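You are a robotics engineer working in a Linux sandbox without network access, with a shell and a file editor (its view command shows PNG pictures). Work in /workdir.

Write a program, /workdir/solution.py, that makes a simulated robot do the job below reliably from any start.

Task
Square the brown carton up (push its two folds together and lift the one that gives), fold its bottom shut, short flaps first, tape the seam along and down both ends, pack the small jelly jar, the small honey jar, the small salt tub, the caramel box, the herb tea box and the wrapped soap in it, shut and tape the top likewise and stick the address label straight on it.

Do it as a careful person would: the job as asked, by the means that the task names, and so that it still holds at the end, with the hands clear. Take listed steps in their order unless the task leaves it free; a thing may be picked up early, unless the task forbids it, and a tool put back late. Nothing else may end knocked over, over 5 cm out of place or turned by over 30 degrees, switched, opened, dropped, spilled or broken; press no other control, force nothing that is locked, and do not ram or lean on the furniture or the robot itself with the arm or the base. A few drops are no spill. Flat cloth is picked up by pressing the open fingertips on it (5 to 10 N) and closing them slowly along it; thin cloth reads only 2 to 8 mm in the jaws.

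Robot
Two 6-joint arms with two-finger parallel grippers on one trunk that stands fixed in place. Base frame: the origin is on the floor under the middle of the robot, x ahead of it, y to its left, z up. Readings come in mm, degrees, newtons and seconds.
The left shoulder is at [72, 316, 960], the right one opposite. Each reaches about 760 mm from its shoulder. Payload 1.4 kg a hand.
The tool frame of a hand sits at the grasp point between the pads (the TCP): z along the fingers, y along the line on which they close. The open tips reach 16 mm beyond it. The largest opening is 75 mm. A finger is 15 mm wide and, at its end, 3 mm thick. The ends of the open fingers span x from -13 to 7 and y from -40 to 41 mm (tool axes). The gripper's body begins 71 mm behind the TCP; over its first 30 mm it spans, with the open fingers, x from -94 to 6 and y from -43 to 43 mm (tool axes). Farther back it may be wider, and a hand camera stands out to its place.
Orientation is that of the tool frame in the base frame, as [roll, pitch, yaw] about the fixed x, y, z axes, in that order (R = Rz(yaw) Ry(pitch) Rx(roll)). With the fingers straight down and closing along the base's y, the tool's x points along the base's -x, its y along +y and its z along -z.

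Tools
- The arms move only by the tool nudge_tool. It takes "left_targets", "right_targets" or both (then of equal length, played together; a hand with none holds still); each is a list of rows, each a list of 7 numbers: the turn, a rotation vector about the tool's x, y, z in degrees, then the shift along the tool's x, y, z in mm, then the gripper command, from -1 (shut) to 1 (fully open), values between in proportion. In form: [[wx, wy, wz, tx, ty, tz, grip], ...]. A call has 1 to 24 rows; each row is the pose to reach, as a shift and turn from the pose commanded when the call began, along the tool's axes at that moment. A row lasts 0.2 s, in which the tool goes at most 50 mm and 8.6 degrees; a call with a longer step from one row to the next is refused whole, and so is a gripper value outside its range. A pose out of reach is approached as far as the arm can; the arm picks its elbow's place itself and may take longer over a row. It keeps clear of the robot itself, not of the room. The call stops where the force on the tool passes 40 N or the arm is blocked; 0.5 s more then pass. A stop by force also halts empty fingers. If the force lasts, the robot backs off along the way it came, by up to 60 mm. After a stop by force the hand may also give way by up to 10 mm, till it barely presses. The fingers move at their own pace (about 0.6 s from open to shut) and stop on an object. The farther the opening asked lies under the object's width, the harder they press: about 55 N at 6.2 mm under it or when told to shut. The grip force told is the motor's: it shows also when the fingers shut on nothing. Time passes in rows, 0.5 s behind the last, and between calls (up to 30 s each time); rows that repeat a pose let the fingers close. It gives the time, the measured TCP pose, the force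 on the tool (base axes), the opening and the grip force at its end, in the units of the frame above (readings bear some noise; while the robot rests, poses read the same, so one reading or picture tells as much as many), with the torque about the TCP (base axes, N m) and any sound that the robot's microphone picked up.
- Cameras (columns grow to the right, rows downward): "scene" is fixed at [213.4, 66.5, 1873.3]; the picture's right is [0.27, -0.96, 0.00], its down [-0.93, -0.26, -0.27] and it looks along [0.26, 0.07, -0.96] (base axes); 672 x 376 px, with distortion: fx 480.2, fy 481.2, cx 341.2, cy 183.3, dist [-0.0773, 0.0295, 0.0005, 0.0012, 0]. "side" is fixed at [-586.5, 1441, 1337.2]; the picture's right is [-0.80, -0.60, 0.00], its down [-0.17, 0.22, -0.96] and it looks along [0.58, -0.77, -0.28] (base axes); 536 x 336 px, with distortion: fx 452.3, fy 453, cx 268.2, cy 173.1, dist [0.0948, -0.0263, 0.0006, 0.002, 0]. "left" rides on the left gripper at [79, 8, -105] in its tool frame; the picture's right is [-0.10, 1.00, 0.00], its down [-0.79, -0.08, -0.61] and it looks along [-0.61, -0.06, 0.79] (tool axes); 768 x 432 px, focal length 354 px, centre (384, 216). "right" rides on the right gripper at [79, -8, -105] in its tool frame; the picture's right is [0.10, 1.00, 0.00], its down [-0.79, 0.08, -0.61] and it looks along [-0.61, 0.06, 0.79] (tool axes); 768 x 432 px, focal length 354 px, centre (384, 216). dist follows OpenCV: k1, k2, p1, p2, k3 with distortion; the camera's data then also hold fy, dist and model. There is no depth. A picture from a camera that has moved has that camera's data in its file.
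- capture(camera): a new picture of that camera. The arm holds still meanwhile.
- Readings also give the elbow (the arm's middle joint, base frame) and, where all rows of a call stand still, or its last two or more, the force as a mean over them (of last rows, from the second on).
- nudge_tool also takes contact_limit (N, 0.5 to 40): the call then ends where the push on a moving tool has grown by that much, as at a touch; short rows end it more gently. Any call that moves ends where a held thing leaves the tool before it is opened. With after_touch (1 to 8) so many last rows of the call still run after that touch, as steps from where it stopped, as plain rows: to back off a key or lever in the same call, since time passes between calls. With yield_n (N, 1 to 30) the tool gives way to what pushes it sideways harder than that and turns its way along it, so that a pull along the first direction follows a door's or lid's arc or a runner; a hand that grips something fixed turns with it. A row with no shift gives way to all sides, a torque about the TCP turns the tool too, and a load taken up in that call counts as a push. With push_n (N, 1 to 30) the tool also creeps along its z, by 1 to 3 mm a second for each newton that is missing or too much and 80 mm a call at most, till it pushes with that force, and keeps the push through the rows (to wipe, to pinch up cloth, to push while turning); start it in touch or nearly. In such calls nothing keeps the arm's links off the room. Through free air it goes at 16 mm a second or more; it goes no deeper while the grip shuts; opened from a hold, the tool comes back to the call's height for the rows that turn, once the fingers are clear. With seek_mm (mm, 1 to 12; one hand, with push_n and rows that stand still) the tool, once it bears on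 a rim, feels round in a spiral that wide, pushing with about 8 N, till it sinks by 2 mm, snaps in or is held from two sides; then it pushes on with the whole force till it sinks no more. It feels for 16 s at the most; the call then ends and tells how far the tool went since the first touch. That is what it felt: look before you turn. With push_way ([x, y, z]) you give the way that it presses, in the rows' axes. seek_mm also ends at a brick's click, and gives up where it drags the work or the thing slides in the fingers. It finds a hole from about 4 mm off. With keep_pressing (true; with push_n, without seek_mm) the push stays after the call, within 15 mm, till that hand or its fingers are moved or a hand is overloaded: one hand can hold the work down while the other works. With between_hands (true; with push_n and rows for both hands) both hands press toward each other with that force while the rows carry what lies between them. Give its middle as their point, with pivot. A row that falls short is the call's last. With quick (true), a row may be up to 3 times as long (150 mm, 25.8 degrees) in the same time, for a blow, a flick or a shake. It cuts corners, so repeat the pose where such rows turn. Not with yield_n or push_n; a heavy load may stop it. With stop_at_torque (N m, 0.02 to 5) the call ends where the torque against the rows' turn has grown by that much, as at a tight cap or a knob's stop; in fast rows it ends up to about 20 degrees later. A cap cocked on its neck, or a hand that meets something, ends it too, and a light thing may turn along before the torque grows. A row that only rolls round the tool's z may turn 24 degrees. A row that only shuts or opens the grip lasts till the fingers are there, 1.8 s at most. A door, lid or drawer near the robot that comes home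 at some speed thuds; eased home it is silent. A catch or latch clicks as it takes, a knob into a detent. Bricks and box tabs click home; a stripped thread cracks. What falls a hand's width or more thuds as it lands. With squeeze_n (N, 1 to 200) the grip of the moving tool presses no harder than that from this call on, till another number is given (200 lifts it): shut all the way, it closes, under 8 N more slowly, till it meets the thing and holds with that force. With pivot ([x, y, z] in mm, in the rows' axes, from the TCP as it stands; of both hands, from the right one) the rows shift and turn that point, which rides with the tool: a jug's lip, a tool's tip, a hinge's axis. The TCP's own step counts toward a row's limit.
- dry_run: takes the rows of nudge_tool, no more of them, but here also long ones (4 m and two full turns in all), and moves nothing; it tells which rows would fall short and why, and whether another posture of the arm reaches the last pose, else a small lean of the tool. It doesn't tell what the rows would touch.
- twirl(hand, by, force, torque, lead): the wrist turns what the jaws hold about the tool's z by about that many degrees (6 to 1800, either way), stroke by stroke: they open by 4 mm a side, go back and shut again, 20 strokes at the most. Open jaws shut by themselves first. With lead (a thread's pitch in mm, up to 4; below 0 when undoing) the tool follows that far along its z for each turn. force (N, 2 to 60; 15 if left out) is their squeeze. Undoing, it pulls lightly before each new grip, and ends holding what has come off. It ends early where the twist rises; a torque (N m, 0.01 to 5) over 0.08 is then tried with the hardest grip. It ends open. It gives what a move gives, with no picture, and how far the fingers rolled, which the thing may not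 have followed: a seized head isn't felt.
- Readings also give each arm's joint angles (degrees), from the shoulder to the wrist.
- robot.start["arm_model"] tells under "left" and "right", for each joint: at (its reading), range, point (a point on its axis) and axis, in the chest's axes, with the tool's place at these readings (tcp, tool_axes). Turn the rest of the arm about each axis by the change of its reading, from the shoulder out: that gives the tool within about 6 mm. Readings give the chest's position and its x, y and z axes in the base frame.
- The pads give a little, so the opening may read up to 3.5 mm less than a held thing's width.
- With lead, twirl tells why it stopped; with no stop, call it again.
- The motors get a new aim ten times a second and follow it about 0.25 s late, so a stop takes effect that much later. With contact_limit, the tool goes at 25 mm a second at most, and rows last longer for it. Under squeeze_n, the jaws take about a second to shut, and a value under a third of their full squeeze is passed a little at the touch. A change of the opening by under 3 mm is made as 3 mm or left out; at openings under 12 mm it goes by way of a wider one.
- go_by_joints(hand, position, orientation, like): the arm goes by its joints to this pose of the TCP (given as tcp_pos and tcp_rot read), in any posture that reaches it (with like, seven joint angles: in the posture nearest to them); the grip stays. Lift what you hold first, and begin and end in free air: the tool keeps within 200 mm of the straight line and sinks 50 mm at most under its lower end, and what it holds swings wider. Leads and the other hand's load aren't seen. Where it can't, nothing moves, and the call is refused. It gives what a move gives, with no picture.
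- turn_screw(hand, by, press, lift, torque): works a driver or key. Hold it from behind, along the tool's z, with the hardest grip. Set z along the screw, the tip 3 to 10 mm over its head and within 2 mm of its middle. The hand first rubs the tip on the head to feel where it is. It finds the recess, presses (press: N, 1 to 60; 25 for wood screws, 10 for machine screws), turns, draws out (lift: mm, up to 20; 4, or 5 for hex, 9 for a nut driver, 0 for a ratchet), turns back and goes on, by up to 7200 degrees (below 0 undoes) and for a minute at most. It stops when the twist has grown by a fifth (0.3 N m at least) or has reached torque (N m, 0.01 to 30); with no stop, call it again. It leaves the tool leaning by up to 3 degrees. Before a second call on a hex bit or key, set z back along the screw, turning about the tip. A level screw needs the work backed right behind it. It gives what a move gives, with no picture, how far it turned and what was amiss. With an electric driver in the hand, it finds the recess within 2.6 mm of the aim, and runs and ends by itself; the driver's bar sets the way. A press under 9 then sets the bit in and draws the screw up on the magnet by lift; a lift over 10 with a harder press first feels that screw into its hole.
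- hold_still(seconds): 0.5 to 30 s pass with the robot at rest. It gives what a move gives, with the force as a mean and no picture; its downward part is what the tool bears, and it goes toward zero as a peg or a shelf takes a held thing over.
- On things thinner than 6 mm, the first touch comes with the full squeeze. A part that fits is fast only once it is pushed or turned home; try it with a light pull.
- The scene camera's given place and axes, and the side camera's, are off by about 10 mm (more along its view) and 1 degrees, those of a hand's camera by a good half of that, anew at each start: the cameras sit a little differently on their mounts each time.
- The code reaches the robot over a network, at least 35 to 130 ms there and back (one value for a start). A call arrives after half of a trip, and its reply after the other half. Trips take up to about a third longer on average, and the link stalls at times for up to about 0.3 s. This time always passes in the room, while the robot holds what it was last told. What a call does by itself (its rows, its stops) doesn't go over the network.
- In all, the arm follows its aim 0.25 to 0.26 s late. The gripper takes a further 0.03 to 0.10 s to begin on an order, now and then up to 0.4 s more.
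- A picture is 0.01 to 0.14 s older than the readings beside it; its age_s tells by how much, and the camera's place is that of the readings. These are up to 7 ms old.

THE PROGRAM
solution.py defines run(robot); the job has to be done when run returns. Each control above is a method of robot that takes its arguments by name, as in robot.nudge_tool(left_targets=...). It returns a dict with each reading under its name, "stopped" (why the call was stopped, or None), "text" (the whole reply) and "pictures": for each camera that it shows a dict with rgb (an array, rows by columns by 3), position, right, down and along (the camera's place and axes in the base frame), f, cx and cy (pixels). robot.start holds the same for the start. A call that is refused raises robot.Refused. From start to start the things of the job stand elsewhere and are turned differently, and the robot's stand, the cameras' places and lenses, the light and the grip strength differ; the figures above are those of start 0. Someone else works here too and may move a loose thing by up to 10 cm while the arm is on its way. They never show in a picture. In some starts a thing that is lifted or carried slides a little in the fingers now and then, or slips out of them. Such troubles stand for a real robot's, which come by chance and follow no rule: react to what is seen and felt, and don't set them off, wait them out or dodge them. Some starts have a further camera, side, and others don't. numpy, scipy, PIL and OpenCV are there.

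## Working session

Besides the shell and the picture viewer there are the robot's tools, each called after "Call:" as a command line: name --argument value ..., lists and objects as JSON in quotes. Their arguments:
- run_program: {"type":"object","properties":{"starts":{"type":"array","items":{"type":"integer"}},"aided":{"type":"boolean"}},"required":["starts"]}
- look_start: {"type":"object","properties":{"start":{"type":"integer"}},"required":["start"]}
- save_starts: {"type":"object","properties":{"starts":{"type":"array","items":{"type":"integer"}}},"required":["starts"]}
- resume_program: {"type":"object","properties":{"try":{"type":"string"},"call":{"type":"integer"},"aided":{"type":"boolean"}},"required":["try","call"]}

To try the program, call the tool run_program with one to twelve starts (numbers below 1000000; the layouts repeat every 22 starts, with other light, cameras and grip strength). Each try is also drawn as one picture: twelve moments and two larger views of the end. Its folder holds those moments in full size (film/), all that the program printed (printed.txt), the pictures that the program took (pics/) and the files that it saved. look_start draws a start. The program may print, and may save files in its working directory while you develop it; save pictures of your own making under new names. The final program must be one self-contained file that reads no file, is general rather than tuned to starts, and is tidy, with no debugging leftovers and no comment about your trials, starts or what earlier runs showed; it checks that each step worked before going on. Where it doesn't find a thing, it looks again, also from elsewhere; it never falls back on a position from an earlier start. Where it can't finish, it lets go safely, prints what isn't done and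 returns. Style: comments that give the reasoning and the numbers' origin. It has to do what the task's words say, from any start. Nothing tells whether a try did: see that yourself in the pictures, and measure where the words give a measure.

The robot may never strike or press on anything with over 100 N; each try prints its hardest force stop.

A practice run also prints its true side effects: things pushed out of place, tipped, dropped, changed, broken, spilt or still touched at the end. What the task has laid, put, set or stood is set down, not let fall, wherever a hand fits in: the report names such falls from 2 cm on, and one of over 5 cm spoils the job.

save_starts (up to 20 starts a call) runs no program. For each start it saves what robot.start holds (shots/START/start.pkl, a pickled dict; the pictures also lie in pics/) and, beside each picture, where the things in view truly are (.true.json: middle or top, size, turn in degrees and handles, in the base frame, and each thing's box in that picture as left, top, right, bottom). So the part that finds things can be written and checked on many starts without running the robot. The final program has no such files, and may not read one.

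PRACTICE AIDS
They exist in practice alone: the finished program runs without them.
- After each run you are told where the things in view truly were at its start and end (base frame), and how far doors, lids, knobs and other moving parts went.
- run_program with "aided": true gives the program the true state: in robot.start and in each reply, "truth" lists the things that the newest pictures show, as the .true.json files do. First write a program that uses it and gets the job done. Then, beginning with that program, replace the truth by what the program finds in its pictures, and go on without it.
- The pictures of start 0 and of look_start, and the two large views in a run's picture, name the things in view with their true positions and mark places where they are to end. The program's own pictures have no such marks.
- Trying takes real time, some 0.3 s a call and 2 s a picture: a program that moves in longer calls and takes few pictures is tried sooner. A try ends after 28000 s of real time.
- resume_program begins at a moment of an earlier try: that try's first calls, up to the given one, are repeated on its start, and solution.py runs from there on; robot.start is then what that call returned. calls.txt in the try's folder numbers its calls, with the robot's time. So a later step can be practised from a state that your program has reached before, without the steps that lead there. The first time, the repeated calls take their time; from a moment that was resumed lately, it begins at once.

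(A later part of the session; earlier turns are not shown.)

```bash
cd /workdir; for f in runs/13[3-9]_*/log.txt; do echo $f; grep -v "^   r\|dq\|anchored\|go<\|_gun<\|lift<\|peek" $f | cut -c1-175; done
```

```text
runs/133_start180/log.txt
restored /workdir/runs/132_start180/ck_seal.key
CKPT seal call 274 t 335
    recognise on flaps [0.88] [480. -64. -36.  88.  85.  85.  53.  59.]
   standing [53. 59.]
#281 t347 shove<f | l [385   5 835] e[0 0 1] f[ 0.2  0.2 -0.5] g0
#282 t348 shove<f | l [394  -3 833] e[-1 -1 -1] f[-0.   0.7  0.3] g0
#283 t349 shove<f | l [401  -7 834] e[-1  0  0] f[-0.2  0.9  0.5] g0
#284 t349 shove<f | l [403  -8 835] e[1 0 1] f[ 0.4  0.3 -0.2] g0
#285 t351 shove<f | l [385   4 833] e[ 0  0 -2] f[-0.6  0.8  2.3] g0
    saw carton [500. -78. -35.  88.  83.  83.  52.  62.] moved 3 sup 0.87/332 cpu 0.2 err None  c [449, -143, 846] yaw -35.0 tilt 90; cin [494, -80, 891] yaw -35.0 tilt None; 
#291 t362 shove<f | r [ 518 -192  835] e[1 0 0] f[ 0.7  0.7 -1.5] g0
#292 t363 shove<f | r [ 521 -185  834] e[-1 -1 -1] f[ 1.   1.  -2.4] g0
#293 t363 shove<f | r [ 521 -185  834] e[-1  0 -1] f[ 1.   1.1 -2.1] g0
#294 t365 shove<f | r [ 509 -201  831] e[-1  0 -3] f[-1.2 -1.   2.7] g0
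    saw carton [504. -69. -32.  89.  81.  77.  52.  58.] moved 4 sup 0.87/348 cpu 0.2 err None  c [458, -137, 846] yaw -32.0 tilt 90; cin [499, -72, 891] yaw -32.0 tilt None; 
#300 t375 shove<f | r [394 -98 836] e[ 2 -1  2] f[ 1.5  3.1 -3.8] g0
#301 t376 shove<f | r [399 -87 835] e[0 0 0] f[ 0.9  2.1 -2.6] g0
#302 t377 shove<f | r [400 -85 834] e[0 1 0] f[ 0.7  1.6 -2.3] g0
#303 t378 shove<f | r [400 -85 834] e[0 1 0] f[ 0.5  1.  -1.8] g0
#304 t379 shove<f | r [ 391 -103  834] e[1 0 0] f[-0.5 -0.9  1.4] g0
    saw carton [511. -60. -36.  89.  80.  79.  52.  58.] moved 3 sup 0.86/324 cpu 0.2 err None  c [461, -124, 846] yaw -36.0 tilt 90; cin [506, -62, 891] yaw -36.0 tilt None; 
DISPLACED [511. -60. -36.  89.  80.  79.  52.  58.]
#310 t390 shove<f | l [493  54 824] e[ -2   0 -11] f[0.  0.2 0.6] g0
#311 t390 shove<f | l [492  46 840] e[3 1 6] f[-0.1 -0.4  0.6] g0
#312 t391 shove<f | l [487  42 838] e[1 0 3] f[-0.1 -0.6 -0.1] g0
#313 t392 shove<f | l [487  42 837] e[ 0 -1  3] f[-0.3 -0.5 -0.6] g0
#314 t393 shove<f | l [498  59 837] e[0 0 3] f[-0.2  0.4  0.4] g0
    saw carton [502. -67. -32.  90.  79.  77.  52.  57.] moved 4 sup 0.88/353 cpu 0.2 err None  c [457, -135, 846] yaw -32.0 tilt 90; cin [498, -70, 891] yaw -32.0 tilt None; 
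#321 t405 shove<f | r [ 570 -181  828] e[ 0  0 -7] f[0.1 0.1 0.6] g0
#322 t406 shove<f | r [ 562 -176  837] e[ 2 -1  2] f[-0.1  0.5  0.5] g0
#323 t407 shove<f | r [ 561 -175  837] e[ 1 -1  2] f[0.  0.9 0.1] g0
#324 t408 shove<f | r [ 577 -184  837] e[-1  1  3] f[-1.2 -0.8 -0.1] g0
    saw carton [493. -67. -35.  89.  81.  74.  51.  59.] moved 5 sup 0.87/342 cpu 0.2 err None  c [445, -133, 846] yaw -35.0 tilt 90; cin [489, -70, 891] yaw -35.0 tilt None; 
#332 t423 shove<f | r [ 588 -137  825] e[ -2  -2 -10] f[ 0.2  0.6 -0.1] g0
#333 t424 shove<f | r [ 583 -130  837] e[ 3 -1  2] f[0.8 1.1 0.7] g0
#334 t424 shove<f | r [ 571 -122  835] e[0 0 0] f[0.1 1.  0.4] g0
#335 t425 shove<f | r [ 570 -122  834] e[0 0 0] f[-0.1  1.1  0.4] g0
#336 t427 shove<f | r [ 586 -134  835] e[ 0 -1  0] f[-0.6 -0.6 -0.3] g0
    saw carton [478. -56. -35.  89.  80.  72.  51.  63.] moved 4 sup 0.87/335 cpu 0.2 err None  c [430, -122, 846] yaw -35.0 tilt 90; cin [473, -59, 891] yaw -35.0 tilt None; 
BACK [478. -56. -35.  89.  80.  72.  51.  63.]
    recognise on flaps [0.87] [478. -56. -35.  89.  86.  86.  51.  56.]
   standing [51. 56.]
    saw tape gun [ 489. -484.   47.] moved 4 sup 0.87/177 cpu 0.1 err [-5.5  0.7  0.5] 
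    saw carton [476. -61. -35.  89.  84.  83.  50.  58.] moved 5 sup 0.90/201 cpu 0.1 err None  c [430, -122, 846] yaw -35.0 tilt 90; cin [473, -59, 891] yaw -35.0 tilt None; 
beside 52.13300807568878 55.247437643504625 [426.2 -26.5 899. ] [ 0.4 -0.3 -0.9]
#354 t452 hold_shut<tape | l [422 -24 906] e[-4  3  7] f[  2.2  -1.6 -25.5] g45
      roller [142.   1.  -8.] f [-0. -0.  0.] gun ('true', [144.0, 3.0, -9.0], 91)  c [430, -123, 846] yaw -35.0 tilt 90; bb=90 fb=90 lb=90 rb=90
      roller [-100.   -1.   19.] f [-1. -1.  2.] gun ('true', [-100.0, 1.0, 15.0], 90)  [470, -58, 891] yaw -35.0 tilt None; bb=90 fb=90 lb=90 lt=1 b
beside 48.5589841004748 55.37869701915784 [510.3 -36.2 899. ] [ 0.2 -0.6 -0.8]
#409 t527 brace<tape | l [507 -37 912] e[-4 -1 13] f[  0.7  -1.4 -20.3] g0
   ! 420  heard: snap
      roller [-140.    5.  -51.] f [-1. -3.  3.] gun ('true', [-142.0, 1.0, -54.0], 92)  [472, -61, 891] yaw -35.0 tilt None; bb=90 fb=90 lb=90 rb=90 
    recognise on flaps [0.86] [473. -51. -34.  90.  90.  90.  90.  90.]
    saw carton [473. -51. -34.  90.  90.  90.  90.  90.] moved 0 sup 0.86/330 cpu 0.2 err None  c [425, -119, 846] yaw -34.0 tilt 90; cin [468, -55, 891] yaw -34.0 tilt None; 
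   tape 25 24 23 23 22 22 23 22 23 22 22 19 15 23 24 24 30 29 29
CKPT end call 450 t 583
runs/134_start180/log.txt
restored /workdir/runs/132_start180/ck_seal2.key
CKPT seal2 call 1084 t 1420
    recognise upright [0.9] [483. -50. -29.  90.  84.  85.  51.  54.]
   standing [51. 54.]
#1091 t1430 shove<f | l [379   7 762] e[-1 -1 -1] f[ 1.7 -1.6 -3.8] g0
#1092 t1431 shove<f | l [383   4 756] e[-7  2 -6] f[ 3.  -2.1 -3.7] g0
#1093 t1432 shove<f | l [392   0 755] e[-8  4 -7] f[ 4.  -2.5 -3.1] g0
#1094 t1433 shove<f | l [408  -8 759] e[-3  2 -4] f[ 3.  -1.5 -1.1] g0
#1095 t1433 shove<f | l [424 -17 765] e[ 2 -2  3] f[ 3.3 -1.6 -1.2] g0
#1096 t1434 shove<f | l [425 -18 766] e[ 1 -1  3] f[ 4.  -2.3 -3. ] g0
#1097 t1435 shove<f | l [425 -18 764] e[ 1 -1  1] f[ 3.9 -2.2 -3. ] g0
#1098 t1436 shove<f | l [404  -8 760] e[-2 -1 -3] f[-2.8  2.3  5.2] g0
    saw carton [528. -74. -28.  90.  81.  82.  51.  53.] moved 2 sup 0.90/364 cpu 0.2 err None  c [490, -145, 772] yaw 152.0 tilt 90; fb=90 bt=48 ft=51 lt=87 rt=87 rw=90
   ! 1104  left hand : row 2 (row 2: the arm would meet the other arm; short by 15.0 mm and 2.0 degrees)
#1107 t1450 shove<f | l [ 431 -124  827] e[ 10 -15  63] f[  5.8  -2.4 -15.7] g0
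   ! 1108  the left forearm leant on something, up to 4 N
#1108 t1451 shove<f | l [ 432 -124  827] e[  5 -25  63] f[  8.6  -0.9 -17.2] g0
   ! 1109  the left forearm leant on something, up to 5 N
#1109 t1452 shove<f | l [ 433 -125  827] e[  1 -35  63] f[ 10.7   1.  -18.1] g0
   ! 1110  the left forearm leant on something, up to 5 N
#1110 t1452 shove<f | l [ 432 -125  827] e[  1 -35  62] f[ 10.9   2.2 -17.6] g0
   ! 1111  the left forearm leant on something, up to 6 N
#1111 t1454 shove<f | l [ 432 -124  824] e[ 10 -18  60] f[ 2.4  0.1 -7.9] g0
   ! 1112  the left forearm leant on something, up to 19 N
    saw carton [496.  -9. -42.  90.  78.  81.  42.  47.] moved 65 sup 0.84/394 cpu 0.6 err None  c [442, -67, 772] yaw 138.0 tilt 90; fb=90 bt=27 ft=48 lt=87 rt=87 bw=90 rw=90
#1118 t1467 shove<f | l [407  70 763] e[-1  0  0] f[ 0.9 -1.6 -3.4] g0
#1119 t1468 shove<f | l [410  65 758] e[-7  3 -4] f[ 2.2 -2.6 -4. ] g0
#1120 t1469 shove<f | l [418  57 756] e[-8  3 -6] f[ 2.5 -2.3 -2.5] g0
#1121 t1470 shove<f | l [431  47 761] e[-4  1 -2] f[ 2.9 -2.4 -1.5] g0
#1122 t1471 shove<f | l [443  39 763] e[-1  1  0] f[ 2.9 -2.6 -1.8] g0
#1123 t1472 shove<f | l [445  38 763] e[-1  1  1] f[ 3.8 -3.6 -3.5] g0
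#1124 t1472 shove<f | l [445  38 763] e[-1  1  1] f[ 4.4 -4.4 -4.4] g0
#1125 t1474 shove<f | l [430  52 760] e[-1  1 -2] f[-0.3  0.9  2.5] g0
    saw carton [538. -36. -39.  90.  76.  81.  30.  46.] moved 9 sup 0.91/406 cpu 0.2 err None  c [487, -99, 772] yaw 141.0 tilt 90; fb=90 bt=27 ft=48 lt=87 rt=87 rw=90
#1131 t1482 shove<f | l [526  80 755] e[-2  1 -7] f[0.2 0.1 0.2] g0
#1132 t1483 shove<f | l [524  77 761] e[ 4  8 -2] f[ 0.2 -1.9 -0.6] g0
#1133 t1484 shove<f | l [517  64 762] e[1 1 0] f[-0.1 -1.8  0.4] g0
#1134 t1485 shove<f | l [517  64 762] e[1 1 0] f[-0.5 -1.8  0.7] g0
#1135 t1486 shove<f | l [530  81 763] e[2 2 1] f[-0.  -0.1  0.6] g0
    saw carton [534. -45. -34.  90.  74.  82.  29.  46.] moved 3 sup 0.92/400 cpu 0.2 err None  c [488, -112, 772] yaw 147.0 tilt 90; fb=90 bt=27 ft=48 lt=87 rt=87 rw=90
#1141 t1495 shove<f | l [435  21 763] e[0 0 0] f[ 0.2 -0.4 -1.7] g0
#1142 t1496 shove<f | l [436  19 757] e[-8  5 -5] f[ 1.9 -1.8 -3. ] g0
#1143 t1496 shove<f | l [436  19 757] e[-8  5 -5] f[ 3.  -2.8 -3.3] g0
#1144 t1498 shove<f | l [425  26 759] e[-2  1 -3] f[-0.8  1.2  2.8] g0
    saw carton [534. -45. -33.  90.  71.  82.  30.  47.] moved 10 sup 0.91/398 cpu 0.2 err None  c [489, -113, 772] yaw 147.0 tilt 90; fb=90 bt=27 ft=48 lt=87 rt=87 rw=90
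#1150 t1508 shove<f | l [436  20 761] e[ 1  0 -1] f[ 0.9 -1.1 -2.7] g0
#1151 t1509 shove<f | l [437  19 758] e[-7  5 -4] f[ 1.8 -2.  -3.3] g0
#1152 t1510 shove<f | l [436  19 757] e[-7  5 -5] f[ 3.1 -3.1 -4.2] g0
#1153 t1511 shove<f | l [427  27 759] e[ 0  2 -3] f[-0.4  0.5  1.3] g0
    saw carton [535. -46. -33.  90.  68.  83.  30.  46.] moved 9 sup 0.92/399 cpu 0.2 err None  c [490, -114, 772] yaw 147.0 tilt 90; fb=90 bt=27 ft=48 lt=87 rt=87 rw=90
#1159 t1522 shove<f | l [435  20 761] e[-1  1 -1] f[ 0.9 -1.  -2.8] g0
#1160 t1523 shove<f | l [437  19 758] e[-6  4 -4] f[ 1.9 -1.9 -3.5] g0
#1161 t1524 shove<f | l [437  18 758] e[-6  4 -4] f[ 3.1 -2.8 -3.9] g0
#1162 t1525 shove<f | l [426  28 760] e[-1  3 -3] f[-0.1  0.2  0.7] g0
    saw carton [535. -46. -33.  90.  68.  83.  30.  47.] moved 9 sup 0.92/401 cpu 0.2 err None  c [490, -114, 772] yaw 147.0 tilt 90; fb=90 bt=27 ft=48 lt=87 rt=87 rw=90
#1168 t1535 shove<f | l [437  19 762] e[0 0 0] f[ 1.3 -1.6 -4. ] g0
#1169 t1536 shove<f | l [437  18 759] e[-6  4 -4] f[ 2.3 -2.5 -4.7] g0
#1170 t1537 shove<f | l [437  18 756] e[-6  4 -6] f[ 3.2 -3.1 -4.7] g0
#1171 t1538 shove<f | l [426  26 759] e[-1  1 -3] f[-0.1  0.5  1.5] g0
    saw carton [536. -46. -33.  90.  68.  83.  30.  47.] moved 8 sup 0.91/402 cpu 0.2 err None  c [491, -115, 772] yaw 147.0 tilt 90; fb=90 bt=27 ft=48 lt=87 rt=87 rw=90
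#1177 t1549 shove<f | l [438  18 762] e[1 0 0] f[ 0.9 -1.  -2.9] g0
#1178 t1550 shove<f | l [437  17 760] e[-6  3 -3] f[ 2.1 -2.1 -3.6] g0
#1179 t1550 shove<f | l [437  17 758] e[-6  3 -4] f[ 3.  -2.7 -3.8] g0
#1180 t1552 shove<f | l [426  26 760] e[-1  1 -2] f[-0.3  0.5  1.4] g0
    saw carton [537. -47. -33.  90.  68.  85.  30.  46.] moved 7 sup 0.91/397 cpu 0.2 err None  c [491, -115, 772] yaw 147.0 tilt 90; fb=90 bt=27 ft=48 lt=87 rt=87 rw=90
#1187 t1564 shove<f | l [649 -13 755] e[ 0  7 -7] f[ 0.9 -1.4 -1.6] g0
#1188 t1565 shove<f | l [648 -16 754] e[ 5 14 -8] f[ 0.6 -3.1 -1.9] g0
#1189 t1566 shove<f | l [638 -34 758] e[-4 -3 -5] f[-1.  -1.5  0.6] g0
#1190 t1566 shove<f | l [638 -34 757] e[-4 -3 -5] f[-1.6 -0.2  1.9] g0
#1191 t1568 shove<f | l [655 -12 767] e[2 2 4] f[ 0.2 -0.3 -0.8] g0
    saw carton [524. -61. -37.  90.  65.  83.  34.  47.] moved 12 sup 0.93/388 cpu 0.2 err None  c [474, -126, 772] yaw 143.0 tilt 90; fb=90 bt=31 ft=48 lt=87 rt=87 rw=90
DISPLACED [524. -61. -37.  90.  65.  83.  34.  47.]
#1197 t1576 shove<f | l [508  55 757] e[-2  1 -6] f[ 0.3 -0.8 -0.7] g0
#1198 t1577 shove<f | l [508  51 758] e[ 4  7 -5] f[ 0.6 -2.9 -1. ] g0
#1199 t1577 shove<f | l [498  38 760] e[-1  0 -2] f[-0.1 -2.   0.8] g0
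#1200 t1578 shove<f | l [498  37 762] e[-1 -1  0] f[-0.6 -1.3  1.2] g0
#1201 t1580 shove<f | l [513  54 767] e[ 1 -1  4] f[-0.8  1.   0.6] g0
    saw carton [519. -71. -32.  90.  63.  80.  33.  49.] moved 3 sup 0.90/368 cpu 0.2 err None  c [475, -139, 772] yaw 148.0 tilt 90; fb=90 bt=31 ft=48 lt=87 rt=87 rw=90
#1207 t1590 shove<f | r [ 593 -189  758] e[ 5 -5 -4] f[-0.1  1.  -0.9] g0
#1208 t1590 shove<f | r [ 579 -184  758] e[ 0 -5 -4] f[-1.   1.4  1. ] g0
#1209 t1591 shove<f | r [ 578 -184  758] e[-1 -5 -4] f[-1.2  2.1  2. ] g0
#1210 t1592 shove<f | r [ 595 -190  762] e[-2  0  0] f[-0.1 -0.4  0.4] g0
    saw carton [508. -60. -36.  90.  63.  78.  34.  47.] moved 9 sup 0.91/384 cpu 0.2 err None  c [462, -126, 772] yaw 144.0 tilt 90; fb=90 bt=31 ft=48 lt=87 rt=87 rw=90
BACK [508. -60. -36.  90.  63.  78.  34.  47.]
    recognise upright [0.92] [509. -60. -36.  90.  85.  84.  33.  47.]
   standing [33. 47.]
#1219 t1603 bend_long<check_fold | r [ 515 -118  875] e[-1  0  1] f[ 1.6  1.2 -3.4] g0
#1220 t1603 bend_long<check_fold | r [ 519 -111  865] e[-1  0 -4] f[ 1.4  1.3 -2. ] g0
#1221 t1604 bend_long<check_fold | r [ 523 -107  858] e[-2 -1 -4] f[ 1.3  1.6 -2.5] g0
#1222 t1605 bend_long<check_fold | r [ 525 -103  850] e[-2 -1 -4] f[ 1.7  1.9 -4. ] g0
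#1223 t1606 bend_long<check_fold | r [ 527 -101  844] e[-3 -2 -1] f[ 1.8  1.8 -4.3] g0
#1224 t1607 bend_long<check_fold | r [ 528 -100  837] e[-3 -3  1] f[ 2.6  2.3 -6.3] g0
#1225 t1608 bend_long<check_fold | r [529 -99 830] e[-3 -3  3] f[ 3.7  3.  -9.1] g0
#1226 t1609 bend_long<check_fold | r [531 -98 831] e[-1 -2  4] f[  1.8   1.8 -14.5] g0
      TRUE  c [462, -126, 772] yaw 144.0 tilt 90; fb=90 lb=90 bt=31 ft=90 lt=90 rt=90 bw=90 lw=90
#1229 t1612 bend_long<check_fold | l [512  31 888] e[2 0 1] f[ 2.5 -1.1 -3. ] g0
#1230 t1613 bend_long<check_fold | l [493  15 874] e[-6 -2 -8] f[ 1.  -1.3 -2.5] g0
#1231 t1614 bend_long<check_fold | l [479  -2 868] e[-11  -6  -5] f[ 1.2 -2.8 -4.7] g0
#1232 t1614 bend_long<check_fold | l [485   0 863] e[ 0  4 -2] f[ 2.  -2.2 -5. ] g0
#1233 t1615 bend_long<check_fold | l [487  -2 856] e[7 8 2] f[ 0.9 -2.1 -5.4] g0
#1234 t1616 bend_long<check_fold | l [487 -13 849] e[9 2 8] f[ 1.4 -2.3 -6.8] g0
#1235 t1617 bend_long<check_fold | l [484 -19 836] e[ 8 -3  9] f[ 1.  -1.3 -7.6] g0
#1236 t1618 bend_long<check_fold | l [484 -21 839] e[ 7 -4 11] f[  0.3  -0.4 -12.7] g0
      TRUE  c [462, -126, 772] yaw 144.0 tilt 90; lb=90 bt=90 ft=90 lt=90 rt=90 bw=90 lw=90 rw=90
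    recognise upright [0.91] [509. -60. -36.  90.  85.  81.  51.  51.]
   standing [51. 51.]
    saw tape gun [ 491. -488.   47.] moved 2 sup 0.86/173 cpu 0.1 err [-4.8  0.5  0.4] 
    saw carton [508. -64. -36.  90.  82.  84.  45.  50.] moved 4 sup 0.87/248 cpu 0.1 err None  c [462, -126, 772] yaw 144.0 tilt 90; lb=90 ft=51 lt=87 rt=87 lw=90 rw=90
beside 52.13300807568878 64.53702747340964 [459.  -28.9 827. ] [ 0.4 -0.3 -0.9]
#1254 t1644 hold_shut<tape | l [456 -25 836] e[-3  3  9] f[  2.3  -1.7 -26.1] g45
   ! 1265  heard: snap, rip
   ! 1266  heard: snap, rip
      roller [144.   2.  -3.] f [-0. -0. -0.] gun ('true', [149.0, 5.0, -4.0], 92)  c [462, -126, 772] yaw 144.0 tilt 90; bb=90 fb=90 bt=90 ft=90
      roller [-101.   -3.   19.] f [-0. -0.  1.] gun ('true', [-100.0, 1.0, 16.0], 90)  c [462, -126, 772] yaw 144.0 tilt 90; bb=90 bt=90 ft=90 lt=90
beside 48.5589841004748 46.277719774620124 [541.4 -38.7 827. ] [ 0.2 -0.6 -0.8]
#1307 t1718 brace<tape | l [539 -36 839] e[-2  2 12] f[  1.7  -3.2 -21. ] g0
   ! 1317  heard: snap, rip
   ! 1318  heard: snap
      roller [-138.    3.  -55.] f [-2. -4.  4.] gun ('true', [-140.0, 2.0, -59.0], 91)  c [462, -126, 772] yaw 144.0 tilt 90; bb=90 bt=90 ft=90 lt=90
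    recognise upright [0.9] [509. -59. -36.  90.  90.  90.  90.  90.]
    saw carton [509. -59. -36.  90.  90.  90.  90.  90.] moved 0 sup 0.90/388 cpu 0.2 err None  c [462, -126, 772] yaw 144.0 tilt 90; fb=90 bt=90 ft=90 lt=90 rt=90 rw=90
   tape 25 24 24 24 24 23 23 22 21 22 15 14 14 24 22 23 28 28 27
CKPT end call 1348 t 1774
```

```bash
cd /workdir; grep -v "^   r" runs/134_start180/log.txt | sed -n 14,36p | cut -c1-190; grep -n "def shove" -A50 src/h_fold.py; grep -l "leant on" runs/12[2-9]_*/log.txt runs/13*/log.txt; grep -h "leant on" runs/12[2-9]_*/log.txt | cut -c1-100 | head -20
```

```text
#1096 t1434 shove<f | l [425 -18 766] e[ 1 -1  3] f[ 4.  -2.3 -3. ] g0
#1097 t1435 shove<f | l [425 -18 764] e[ 1 -1  1] f[ 3.9 -2.2 -3. ] g0
#1098 t1436 shove<f | l [404  -8 760] e[-2 -1 -3] f[-2.8  2.3  5.2] g0
#1099 t1440 go<watch | l [305 232 986] e[-2 -1  0] f[-1.2  0.4  5. ] g75
    saw carton [528. -74. -28.  90.  81.  82.  51.  53.] moved 2 sup 0.90/364 cpu 0.2 err None  c [490, -145, 772] yaw 152.0 tilt 90; fb=90 bt=48 ft=51 lt=87 rt=87 rw=90
   ! 1104  left hand : row 2 (row 2: the arm would meet the other arm; short by 15.0 mm and 2.0 degrees)
#1104 t1447 go<shove | l [418 -97 838] e[0 0 0] f[-2.4 -2.  -1.8] g0 CLEAR-16
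      dq [-0.6 -6.7 -3.5  3.5 15.1 -1.2]
#1105 t1448 go<shove | l [ 427 -126  824] e[15 -3 60] f[ 2.4 -3.6 -7.2] g0 CLEAR2
      anchored [-0.6 -6.9 -3.   2.7 15.2 -1.4] 1449
#1107 t1450 shove<f | l [ 431 -124  827] e[ 10 -15  63] f[  5.8  -2.4 -15.7] g0
   ! 1108  the left forearm leant on something, up to 4 N
#1108 t1451 shove<f | l [ 432 -124  827] e[  5 -25  63] f[  8.6  -0.9 -17.2] g0
   ! 1109  the left forearm leant on something, up to 5 N
#1109 t1452 shove<f | l [ 433 -125  827] e[  1 -35  63] f[ 10.7   1.  -18.1] g0
   ! 1110  the left forearm leant on something, up to 5 N
#1110 t1452 shove<f | l [ 432 -125  827] e[  1 -35  62] f[ 10.9   2.2 -17.6] g0
   ! 1111  the left forearm leant on something, up to 6 N
#1111 t1454 shove<f | l [ 432 -124  824] e[ 10 -18  60] f[ 2.4  0.1 -7.9] g0
   ! 1112  the left forearm leant on something, up to 19 N
#1113 t1461 go<watch | l [304 232 987] e[-2 -1  1] f[ 0.3  0.2 -0.6] g75 CLEAR-1
    saw carton [496.  -9. -42.  90.  78.  81.  42.  47.] moved 65 sup 0.84/394 cpu 0.6 err None  c [442, -67, 772] yaw 138.0 tilt 90; fb=90 bt=27 ft=48 lt=87 rt=87 bw=90 rw=90
#1117 t1466 go<shove | l [397  82 763] e[1 1 0] f[ 2.  -2.7 -4.7] g0
303:def shove(bot, place, within=22):
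304-    """Pushes the folded carton to its place with a fingertip, each time on the spot of wall where that helps most.
305-
306-    It bears on its rim, 105 mm from its middle on average, which tells how far a push beside the middle turns it.
307-    The far wall is hard to reach except at its right end.
308-    """
309-    carton, end = bot.carton, LONG / 2 + CARD
310-    spots = np.r_[grid((-80, 80), (-HALF, HALF), [0]), V((-end, 0, 0), (end, 0, 0), (end, -60, 0))]
311-    spots[:, 2] = carton.placed(carton.x)[0][2] - TABLE - 12
312-
313-    def best_push(spot, normal):
314-        offset, inward = np.cross(spot, normal)[2], rot(Z, carton.x[2]) @ normal
315-        change = (inward * 105 ** 2 + Z * np.degrees(offset)) / (105 ** 2 + offset ** 2)  # of its pose, for each mm of push
316-        gain = ((place - carton.x[:3]) * POSE_SCALE) @ unit(change * POSE_SCALE)
317-        if gain < 7:  # the hands' errors would spoil as much
318-            return (-np.inf,)
319-        depth = min(gain / norm(change * POSE_SCALE), 50)
320-        after = Carton(np.r_[carton.x[:3] + change * depth, carton.x[3:]], carton.state)
321-        p = local(carton.x, spot) - inward * 4  # the shut fingers touch that far ahead of their middle
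322-        Rs = V(*[leaning(tilt, heading(inward) + az, camera) for tilt in (-15, 5, 30, 45, 60) for az in range(-60, 61, 30)
323-                 for camera in range(0, 360, 30)])
324-        there = bot.obstacles(carton) + after.blocks()
325-        merits = V(*[np.minimum(bot.rate(arm, (p - inward * 16 - Rs @ TIP)[:, None], Rs[:, None], 0, bot.obstacles()),
326-                                bot.rate(arm, (p + inward * depth - Rs @ TIP)[:, None], Rs[:, None], 0, there, 10) + 10)
327-                     for arm in bot.arms])
328-        i, j = np.unravel_index(merits.argmax(), merits.shape)
329-        return gain + 2 * min(0, merits[i, j] - 22) if merits[i, j] > 10 else -np.inf, bot.arms[i], Rs[j], p, inward, depth, after.x
330-
331-    for _ in range(10):
332-        if astray(carton, place) < within:
333-            return
334-        merit, *push = max(map(best_push, spots, (Y, -Y, Y, -Y, X, -X, -X)), key=lambda push: push[0])
335-        if merit == -np.inf:
336-            break
337-        arm, R, p, inward, depth, after = push
338-        bot.go(arm, p - inward * 16, R, -1, point=TIP)
339-        bot.creep(arm, [(p + inward * d, None, None, 0 * X) for d in (*np.arange(0, depth, 12), depth, depth)], most=7)
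340-        bot.move(arm, p + inward * (depth - 20), force=0 * X, point=TIP, rows=3)
341-        carton.x = after
342-        watch(bot, arm)
343-        follow(bot, carton, None, *bot.arms)
344-    if astray(carton, place) > within + 18:
345-        raise Failed('the carton could not be pushed into place')
346-
347-
348-def fold_short(bot):
349-    """Begins with the near flap in the left hand, and ends with the left long flap there."""
350-    L, R, carton = bot.left, bot.right, bot.carton
351-    fold_far(bot)
352-    bot.move(L, grip=0)
353-    lift(bot, L, height=50)
runs/134_start180/log.txt
```

```bash
cd /workdir && ls && grep -n "def shove" src/*.py && sed -n 270,360p src/h_fold.py
```

```text
__pycache__
build.py
chk.py
dev
final_123.py
final_124.py
final_126.py
final_131.py
mont.py
pics
runs
shots
solution.py
src
src_107
src_108
src_112
src_114
src_115
src_117
src_122
src_123
src_124
src_126
src_131
start0
v
src/h_fold.py:303:def shove(bot, place, within=22):

def draw_off(bot, gap):
    """Opens the left hand on its long flap and draws it off bit by bit, wider where a fingertip is caught."""
    L = bot.left
    place, A = L.pose()
    bot.move(L, place + Z * 4, A, opening(gap), 0 * X, rows=3)
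    for length in (10, 15, 20, 25):
        gap = min(75, gap + 20 * (L.behind > 8))
        bot.move(L, L.aim[0] - A[:, 2] * length, grip=opening(gap))


def fold_long(bot):
    L, R, carton = bot.left, bot.right, bot.carton
    if not any(sweep_right(bot) for _ in range(3)):
        raise Failed('the right long flap did not fold')
    carton.expect(right=92, left=24)
    bot.move(R, R.at(TIP), long_pusher(bot, R)[2], force=-10 * Z, point=TIP)
    bot.move(L, *L.pose(), force=0 * X, rows=3)
    draw_off(bot, 22)
    if not glance(bot, None, L):
        watch(bot, L)
        follow(bot, carton, None, L)
    bend_long(bot, L, 22)
    lift(bot, L, R)


POSE_SCALE = V(1, 1, 5)  # a degree of the carton's heading counts as 5 mm


def astray(carton, place):
    return norm((carton.x[:3] - place) * POSE_SCALE)


def shove(bot, place, within=22):
    """Pushes the folded carton to its place with a fingertip, each time on the spot of wall where that helps most.

    It bears on its rim, 105 mm from its middle on average, which tells how far a push beside the middle turns it.
    The far wall is hard to reach except at its right end.
    """
    carton, end = bot.carton, LONG / 2 + CARD
    spots = np.r_[grid((-80, 80), (-HALF, HALF), [0]), V((-end, 0, 0), (end, 0, 0), (end, -60, 0))]
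    spots[:, 2] = carton.placed(carton.x)[0][2] - TABLE - 12

    def best_push(spot, normal):
        offset, inward = np.cross(spot, normal)[2], rot(Z, carton.x[2]) @ normal
        change = (inward * 105 ** 2 + Z * np.degrees(offset)) / (105 ** 2 + offset ** 2)  # of its pose, for each mm of push
        gain = ((place - carton.x[:3]) * POSE_SCALE) @ unit(change * POSE_SCALE)
        if gain < 7:  # the hands' errors would spoil as much
            return (-np.inf,)
        depth = min(gain / norm(change * POSE_SCALE), 50)
        after = Carton(np.r_[carton.x[:3] + change * depth, carton.x[3:]], carton.state)
        p = local(carton.x, spot) - inward * 4  # the shut fingers touch that far ahead of their middle
        Rs = V(*[leaning(tilt, heading(inward) + az, camera) for tilt in (-15, 5, 30, 45, 60) for az in range(-60, 61, 30)
                 for camera in range(0, 360, 30)])
        there = bot.obstacles(carton) + after.blocks()
        merits = V(*[np.minimum(bot.rate(arm, (p - inward * 16 - Rs @ TIP)[:, None], Rs[:, None], 0, bot.obstacles()),
                                bot.rate(arm, (p + inward * depth - Rs @ TIP)[:, None], Rs[:, None], 0, there, 10) + 10)
                     for arm in bot.arms])
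        i, j = np.unravel_index(merits.argmax(), merits.shape)
        return gain + 2 * min(0, merits[i, j] - 22) if merits[i, j] > 10 else -np.inf, bot.arms[i], Rs[j], p, inward, depth, after.x

    for _ in range(10):
        if astray(carton, place) < within:
            return
        merit, *push = max(map(best_push, spots, (Y, -Y, Y, -Y, X, -X, -X)), key=lambda push: push[0])
        if merit == -np.inf:
            break
        arm, R, p, inward, depth, after = push
        bot.go(arm, p - inward * 16, R, -1, point=TIP)
        bot.creep(arm, [(p + inward * d, None, None, 0 * X) for d in (*np.arange(0, depth, 12), depth, depth)], most=7)
        bot.move(arm, p + inward * (depth - 20), force=0 * X, point=TIP, rows=3)
        carton.x = after
        watch(bot, arm)
        follow(bot, carton, None, *bot.arms)
    if astray(carton, place) > within + 18:
        raise Failed('the carton could not be pushed into place')


def fold_short(bot):
    """Begins with the near flap in the left hand, and ends with the left long flap there."""
    L, R, carton = bot.left, bot.right, bot.carton
    fold_far(bot)
    bot.move(L, grip=0)
    lift(bot, L, height=50)
    if not glance(bot, None, L, R):
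        follow(bot, carton, None, L, R)
    for _ in range(3):
        bend_near(bot)
        if press_short(bot) and twist_left(bot):
            return carton.expect(left=HELD, far=86, near=90)
        bot.move(L, L.at(0 * X), astride(carton, 46), opening(50), 0 * X)
```

```bash
cd /workdir && wc -l src/*.py && cat dev/m_s.py && grep -n "def creep" -A60 src/*.py | head -120
```

```text
   221 src/a_geom.py
   349 src/b_arm.py
   302 src/c_see.py
   350 src/d_things.py
   183 src/e_survey.py
   149 src/f_carry.py
   340 src/g_open.py
   386 src/h_fold.py
   380 src/i_tape.py
    71 src/j_turn.py
   137 src/k_pack.py
   103 src/l_label.py
    57 src/z_run.py
  3028 total
DEV["rolllog"]=0
_bg=beside_gun
def beside_gun(bot,spots,Rs,gap,force,strokes):
    if gap==0 and len(spots)==12: spots=spots[9:]
    return _bg(bot,spots,Rs,gap,force,strokes)
def odd(end):
    def f(b):
        check_fold(b); place=b.places[end]
        with suppress(Failed): shove(b,place+toward(place[2])*33+V(4,6,-3),12)
        LOG('DISPLACED',b.carton.x.round()); shove(b,place); LOG('BACK',b.carton.x.round())
        seal(b,place)
    return f
def run(robot):
    stages(robot,[('seal',odd('bottom'))] if robot.start['clock']<500 else [('seal2',odd('top'))])
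src/b_arm.py:287:    def creep(self, arm, ways, point=TIP, answer=None, jam=np.inf, **how):
src/b_arm.py-288-        """Steers through waypoints, one call each, unless it lags by `jam` mm. answer(push) gives the other arm's rows."""
src/b_arm.py-289-        for way in ways:
src/b_arm.py-290-            rows = arm.steer(way, point, **how)
src/b_arm.py-291-            self.play({arm: rows, self.other(arm): answer(rows[-1][2][0])} if answer else {arm: rows})
src/b_arm.py-292-            if arm.behind > jam:
src/b_arm.py-293-                return False
src/b_arm.py-294-        return True
src/b_arm.py-295-
src/b_arm.py-296-    def obstacles(self, *spared):
src/b_arm.py-297-        return self.room + [b for t in self.things if t not in spared and t.x is not None for b in t.blocks()]
src/b_arm.py-298-
src/b_arm.py-299-    def clearance(self, arm, q, gap, blocks, touching=False, other=None):
src/b_arm.py-300-        """How near the arm comes to anything at q[..., 6]. The finger ends may be meant to touch."""
src/b_arm.py-301-        middles, radii = arm.balls(q, gap)
src/b_arm.py-302-        d = middles[..., 2] - TABLE
src/b_arm.py-303-        for box in blocks:
src/b_arm.py-304-            d = np.minimum(d, block_distance(middles, box))
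src/b_arm.py-305-        if touching:
src/b_arm.py-306-            d[..., FINGER_ENDS] = 99
src/b_arm.py-307-        for middle, radius in zip(*(other or self.other(arm).balls())):
src/b_arm.py-308-            d = np.minimum(d, norm(middles - middle) - radius - 10)
src/b_arm.py-309-        return (d - radii).min(-1)
src/b_arm.py-310-
src/b_arm.py-311-    def rate(self, arm, tcps, Rs, gap, blocks, room=20, touching=True, other=None, weight=1):
src/b_arm.py-312-        """Merit of hand poses [choice, step]: their clearance up to `room` mm and their margin up to 15 degrees."""
src/b_arm.py-313-        q, margin = arm.reach(tcps, np.broadcast_to(Rs, tcps.shape + (3,)))
src/b_arm.py-314-        merit = np.minimum(margin.min(-1), 15) - 100 * (margin.min(-1) < 2)
src/b_arm.py-315-        within = merit > -50
src/b_arm.py-316-        merit[within] += weight * np.minimum(self.clearance(arm, q[within], gap, blocks, touching, other).min(-1), room)
src/b_arm.py-317-        return merit
src/b_arm.py-318-
src/b_arm.py-319-    def route(self, arm, to, R, grip=None, point=0 * X, spared=()):
src/b_arm.py-320-        """Rows to a pose, by way of the two detours that keep best clear of everything (30 mm if they can)."""
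src/b_arm.py-321-        grip = arm.grip if grip is None else grip
src/b_arm.py-322-        gap, blocks = (max(grip, arm.grip) + 1) * 37.5, self.obstacles(*spared)
src/b_arm.py-323-        R = arm.within_reach(to, R, point)
src/b_arm.py-324-        goal = arm.reach(to - R @ point, R)[0]
src/b_arm.py-325-
src/b_arm.py-326-        def cost(qa, qb, count):
src/b_arm.py-327-            q = qa[..., None, :] + (qb - qa)[..., None, :] * np.linspace(0, 1, count)[:, None]
src/b_arm.py-328-            p, Rs, _ = forward(arm.side, q)
src/b_arm.py-329-            turn = np.arccos(np.clip(((Rs[..., 1:, :, :] * Rs[..., :-1, :, :]).sum((-1, -2)) - 1) / 2, -1, 1))
src/b_arm.py-330-            rows = np.maximum(norm(np.diff(p, axis=-2)) / 44, np.degrees(turn) / 7.8).sum(-1)
src/b_arm.py-331-            near = np.maximum(0, 30 - self.clearance(arm, q, gap, blocks))
src/b_arm.py-332-            return rows * (1 + (near ** 2 / 60 + 3 * np.maximum(0, near - 24)).mean(-1)) + 0.3 * (rows > 0.01)
src/b_arm.py-333-
src/b_arm.py-334-        outs, ins = arm.detours(arm.reach(*arm.aim)[0]), arm.detours(goal)
src/b_arm.py-335-        total = cost(outs[0], outs, 5)[:, None] + cost(outs[:, None], ins[None], 12) + cost(ins, goal, 5)
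src/b_arm.py-336-        i, j = np.unravel_index(total.argmin(), total.shape)
src/b_arm.py-337-        ways = [arm.real(q) for q in [outs[i]] * bool(i) + [ins[j]] * bool(j)] + [(to - R @ point, R)]
src/b_arm.py-338-        pace = 0.55 if arm.load and arm.load[0] > 3 else 1  # the gun is long and heavy, and is carried gently
src/b_arm.py-339-        return arm.plan([(*way, grip, 0 * X) for way in ways], step=44 * pace, turn=7.8 * pace, by_joints=True)
src/b_arm.py-340-
src/b_arm.py-341-    def go(self, arm, to, R, grip=None, **how):
src/b_arm.py-342-        """Goes to a pose in free air."""
src/b_arm.py-343-        for _ in range(3):
src/b_arm.py-344-            rows = self.route(arm, to, R, grip, **how)
src/b_arm.py-345-            if self.play({arm: rows}) or norm(arm.aim[0] - rows[-1][3][0]) < 12:
src/b_arm.py-346-                if arm.adrift or (abs(arm.joints() - arm.goal) > 3 * STICTION).any():
src/b_arm.py-347-                    self.anchor(arm)
```

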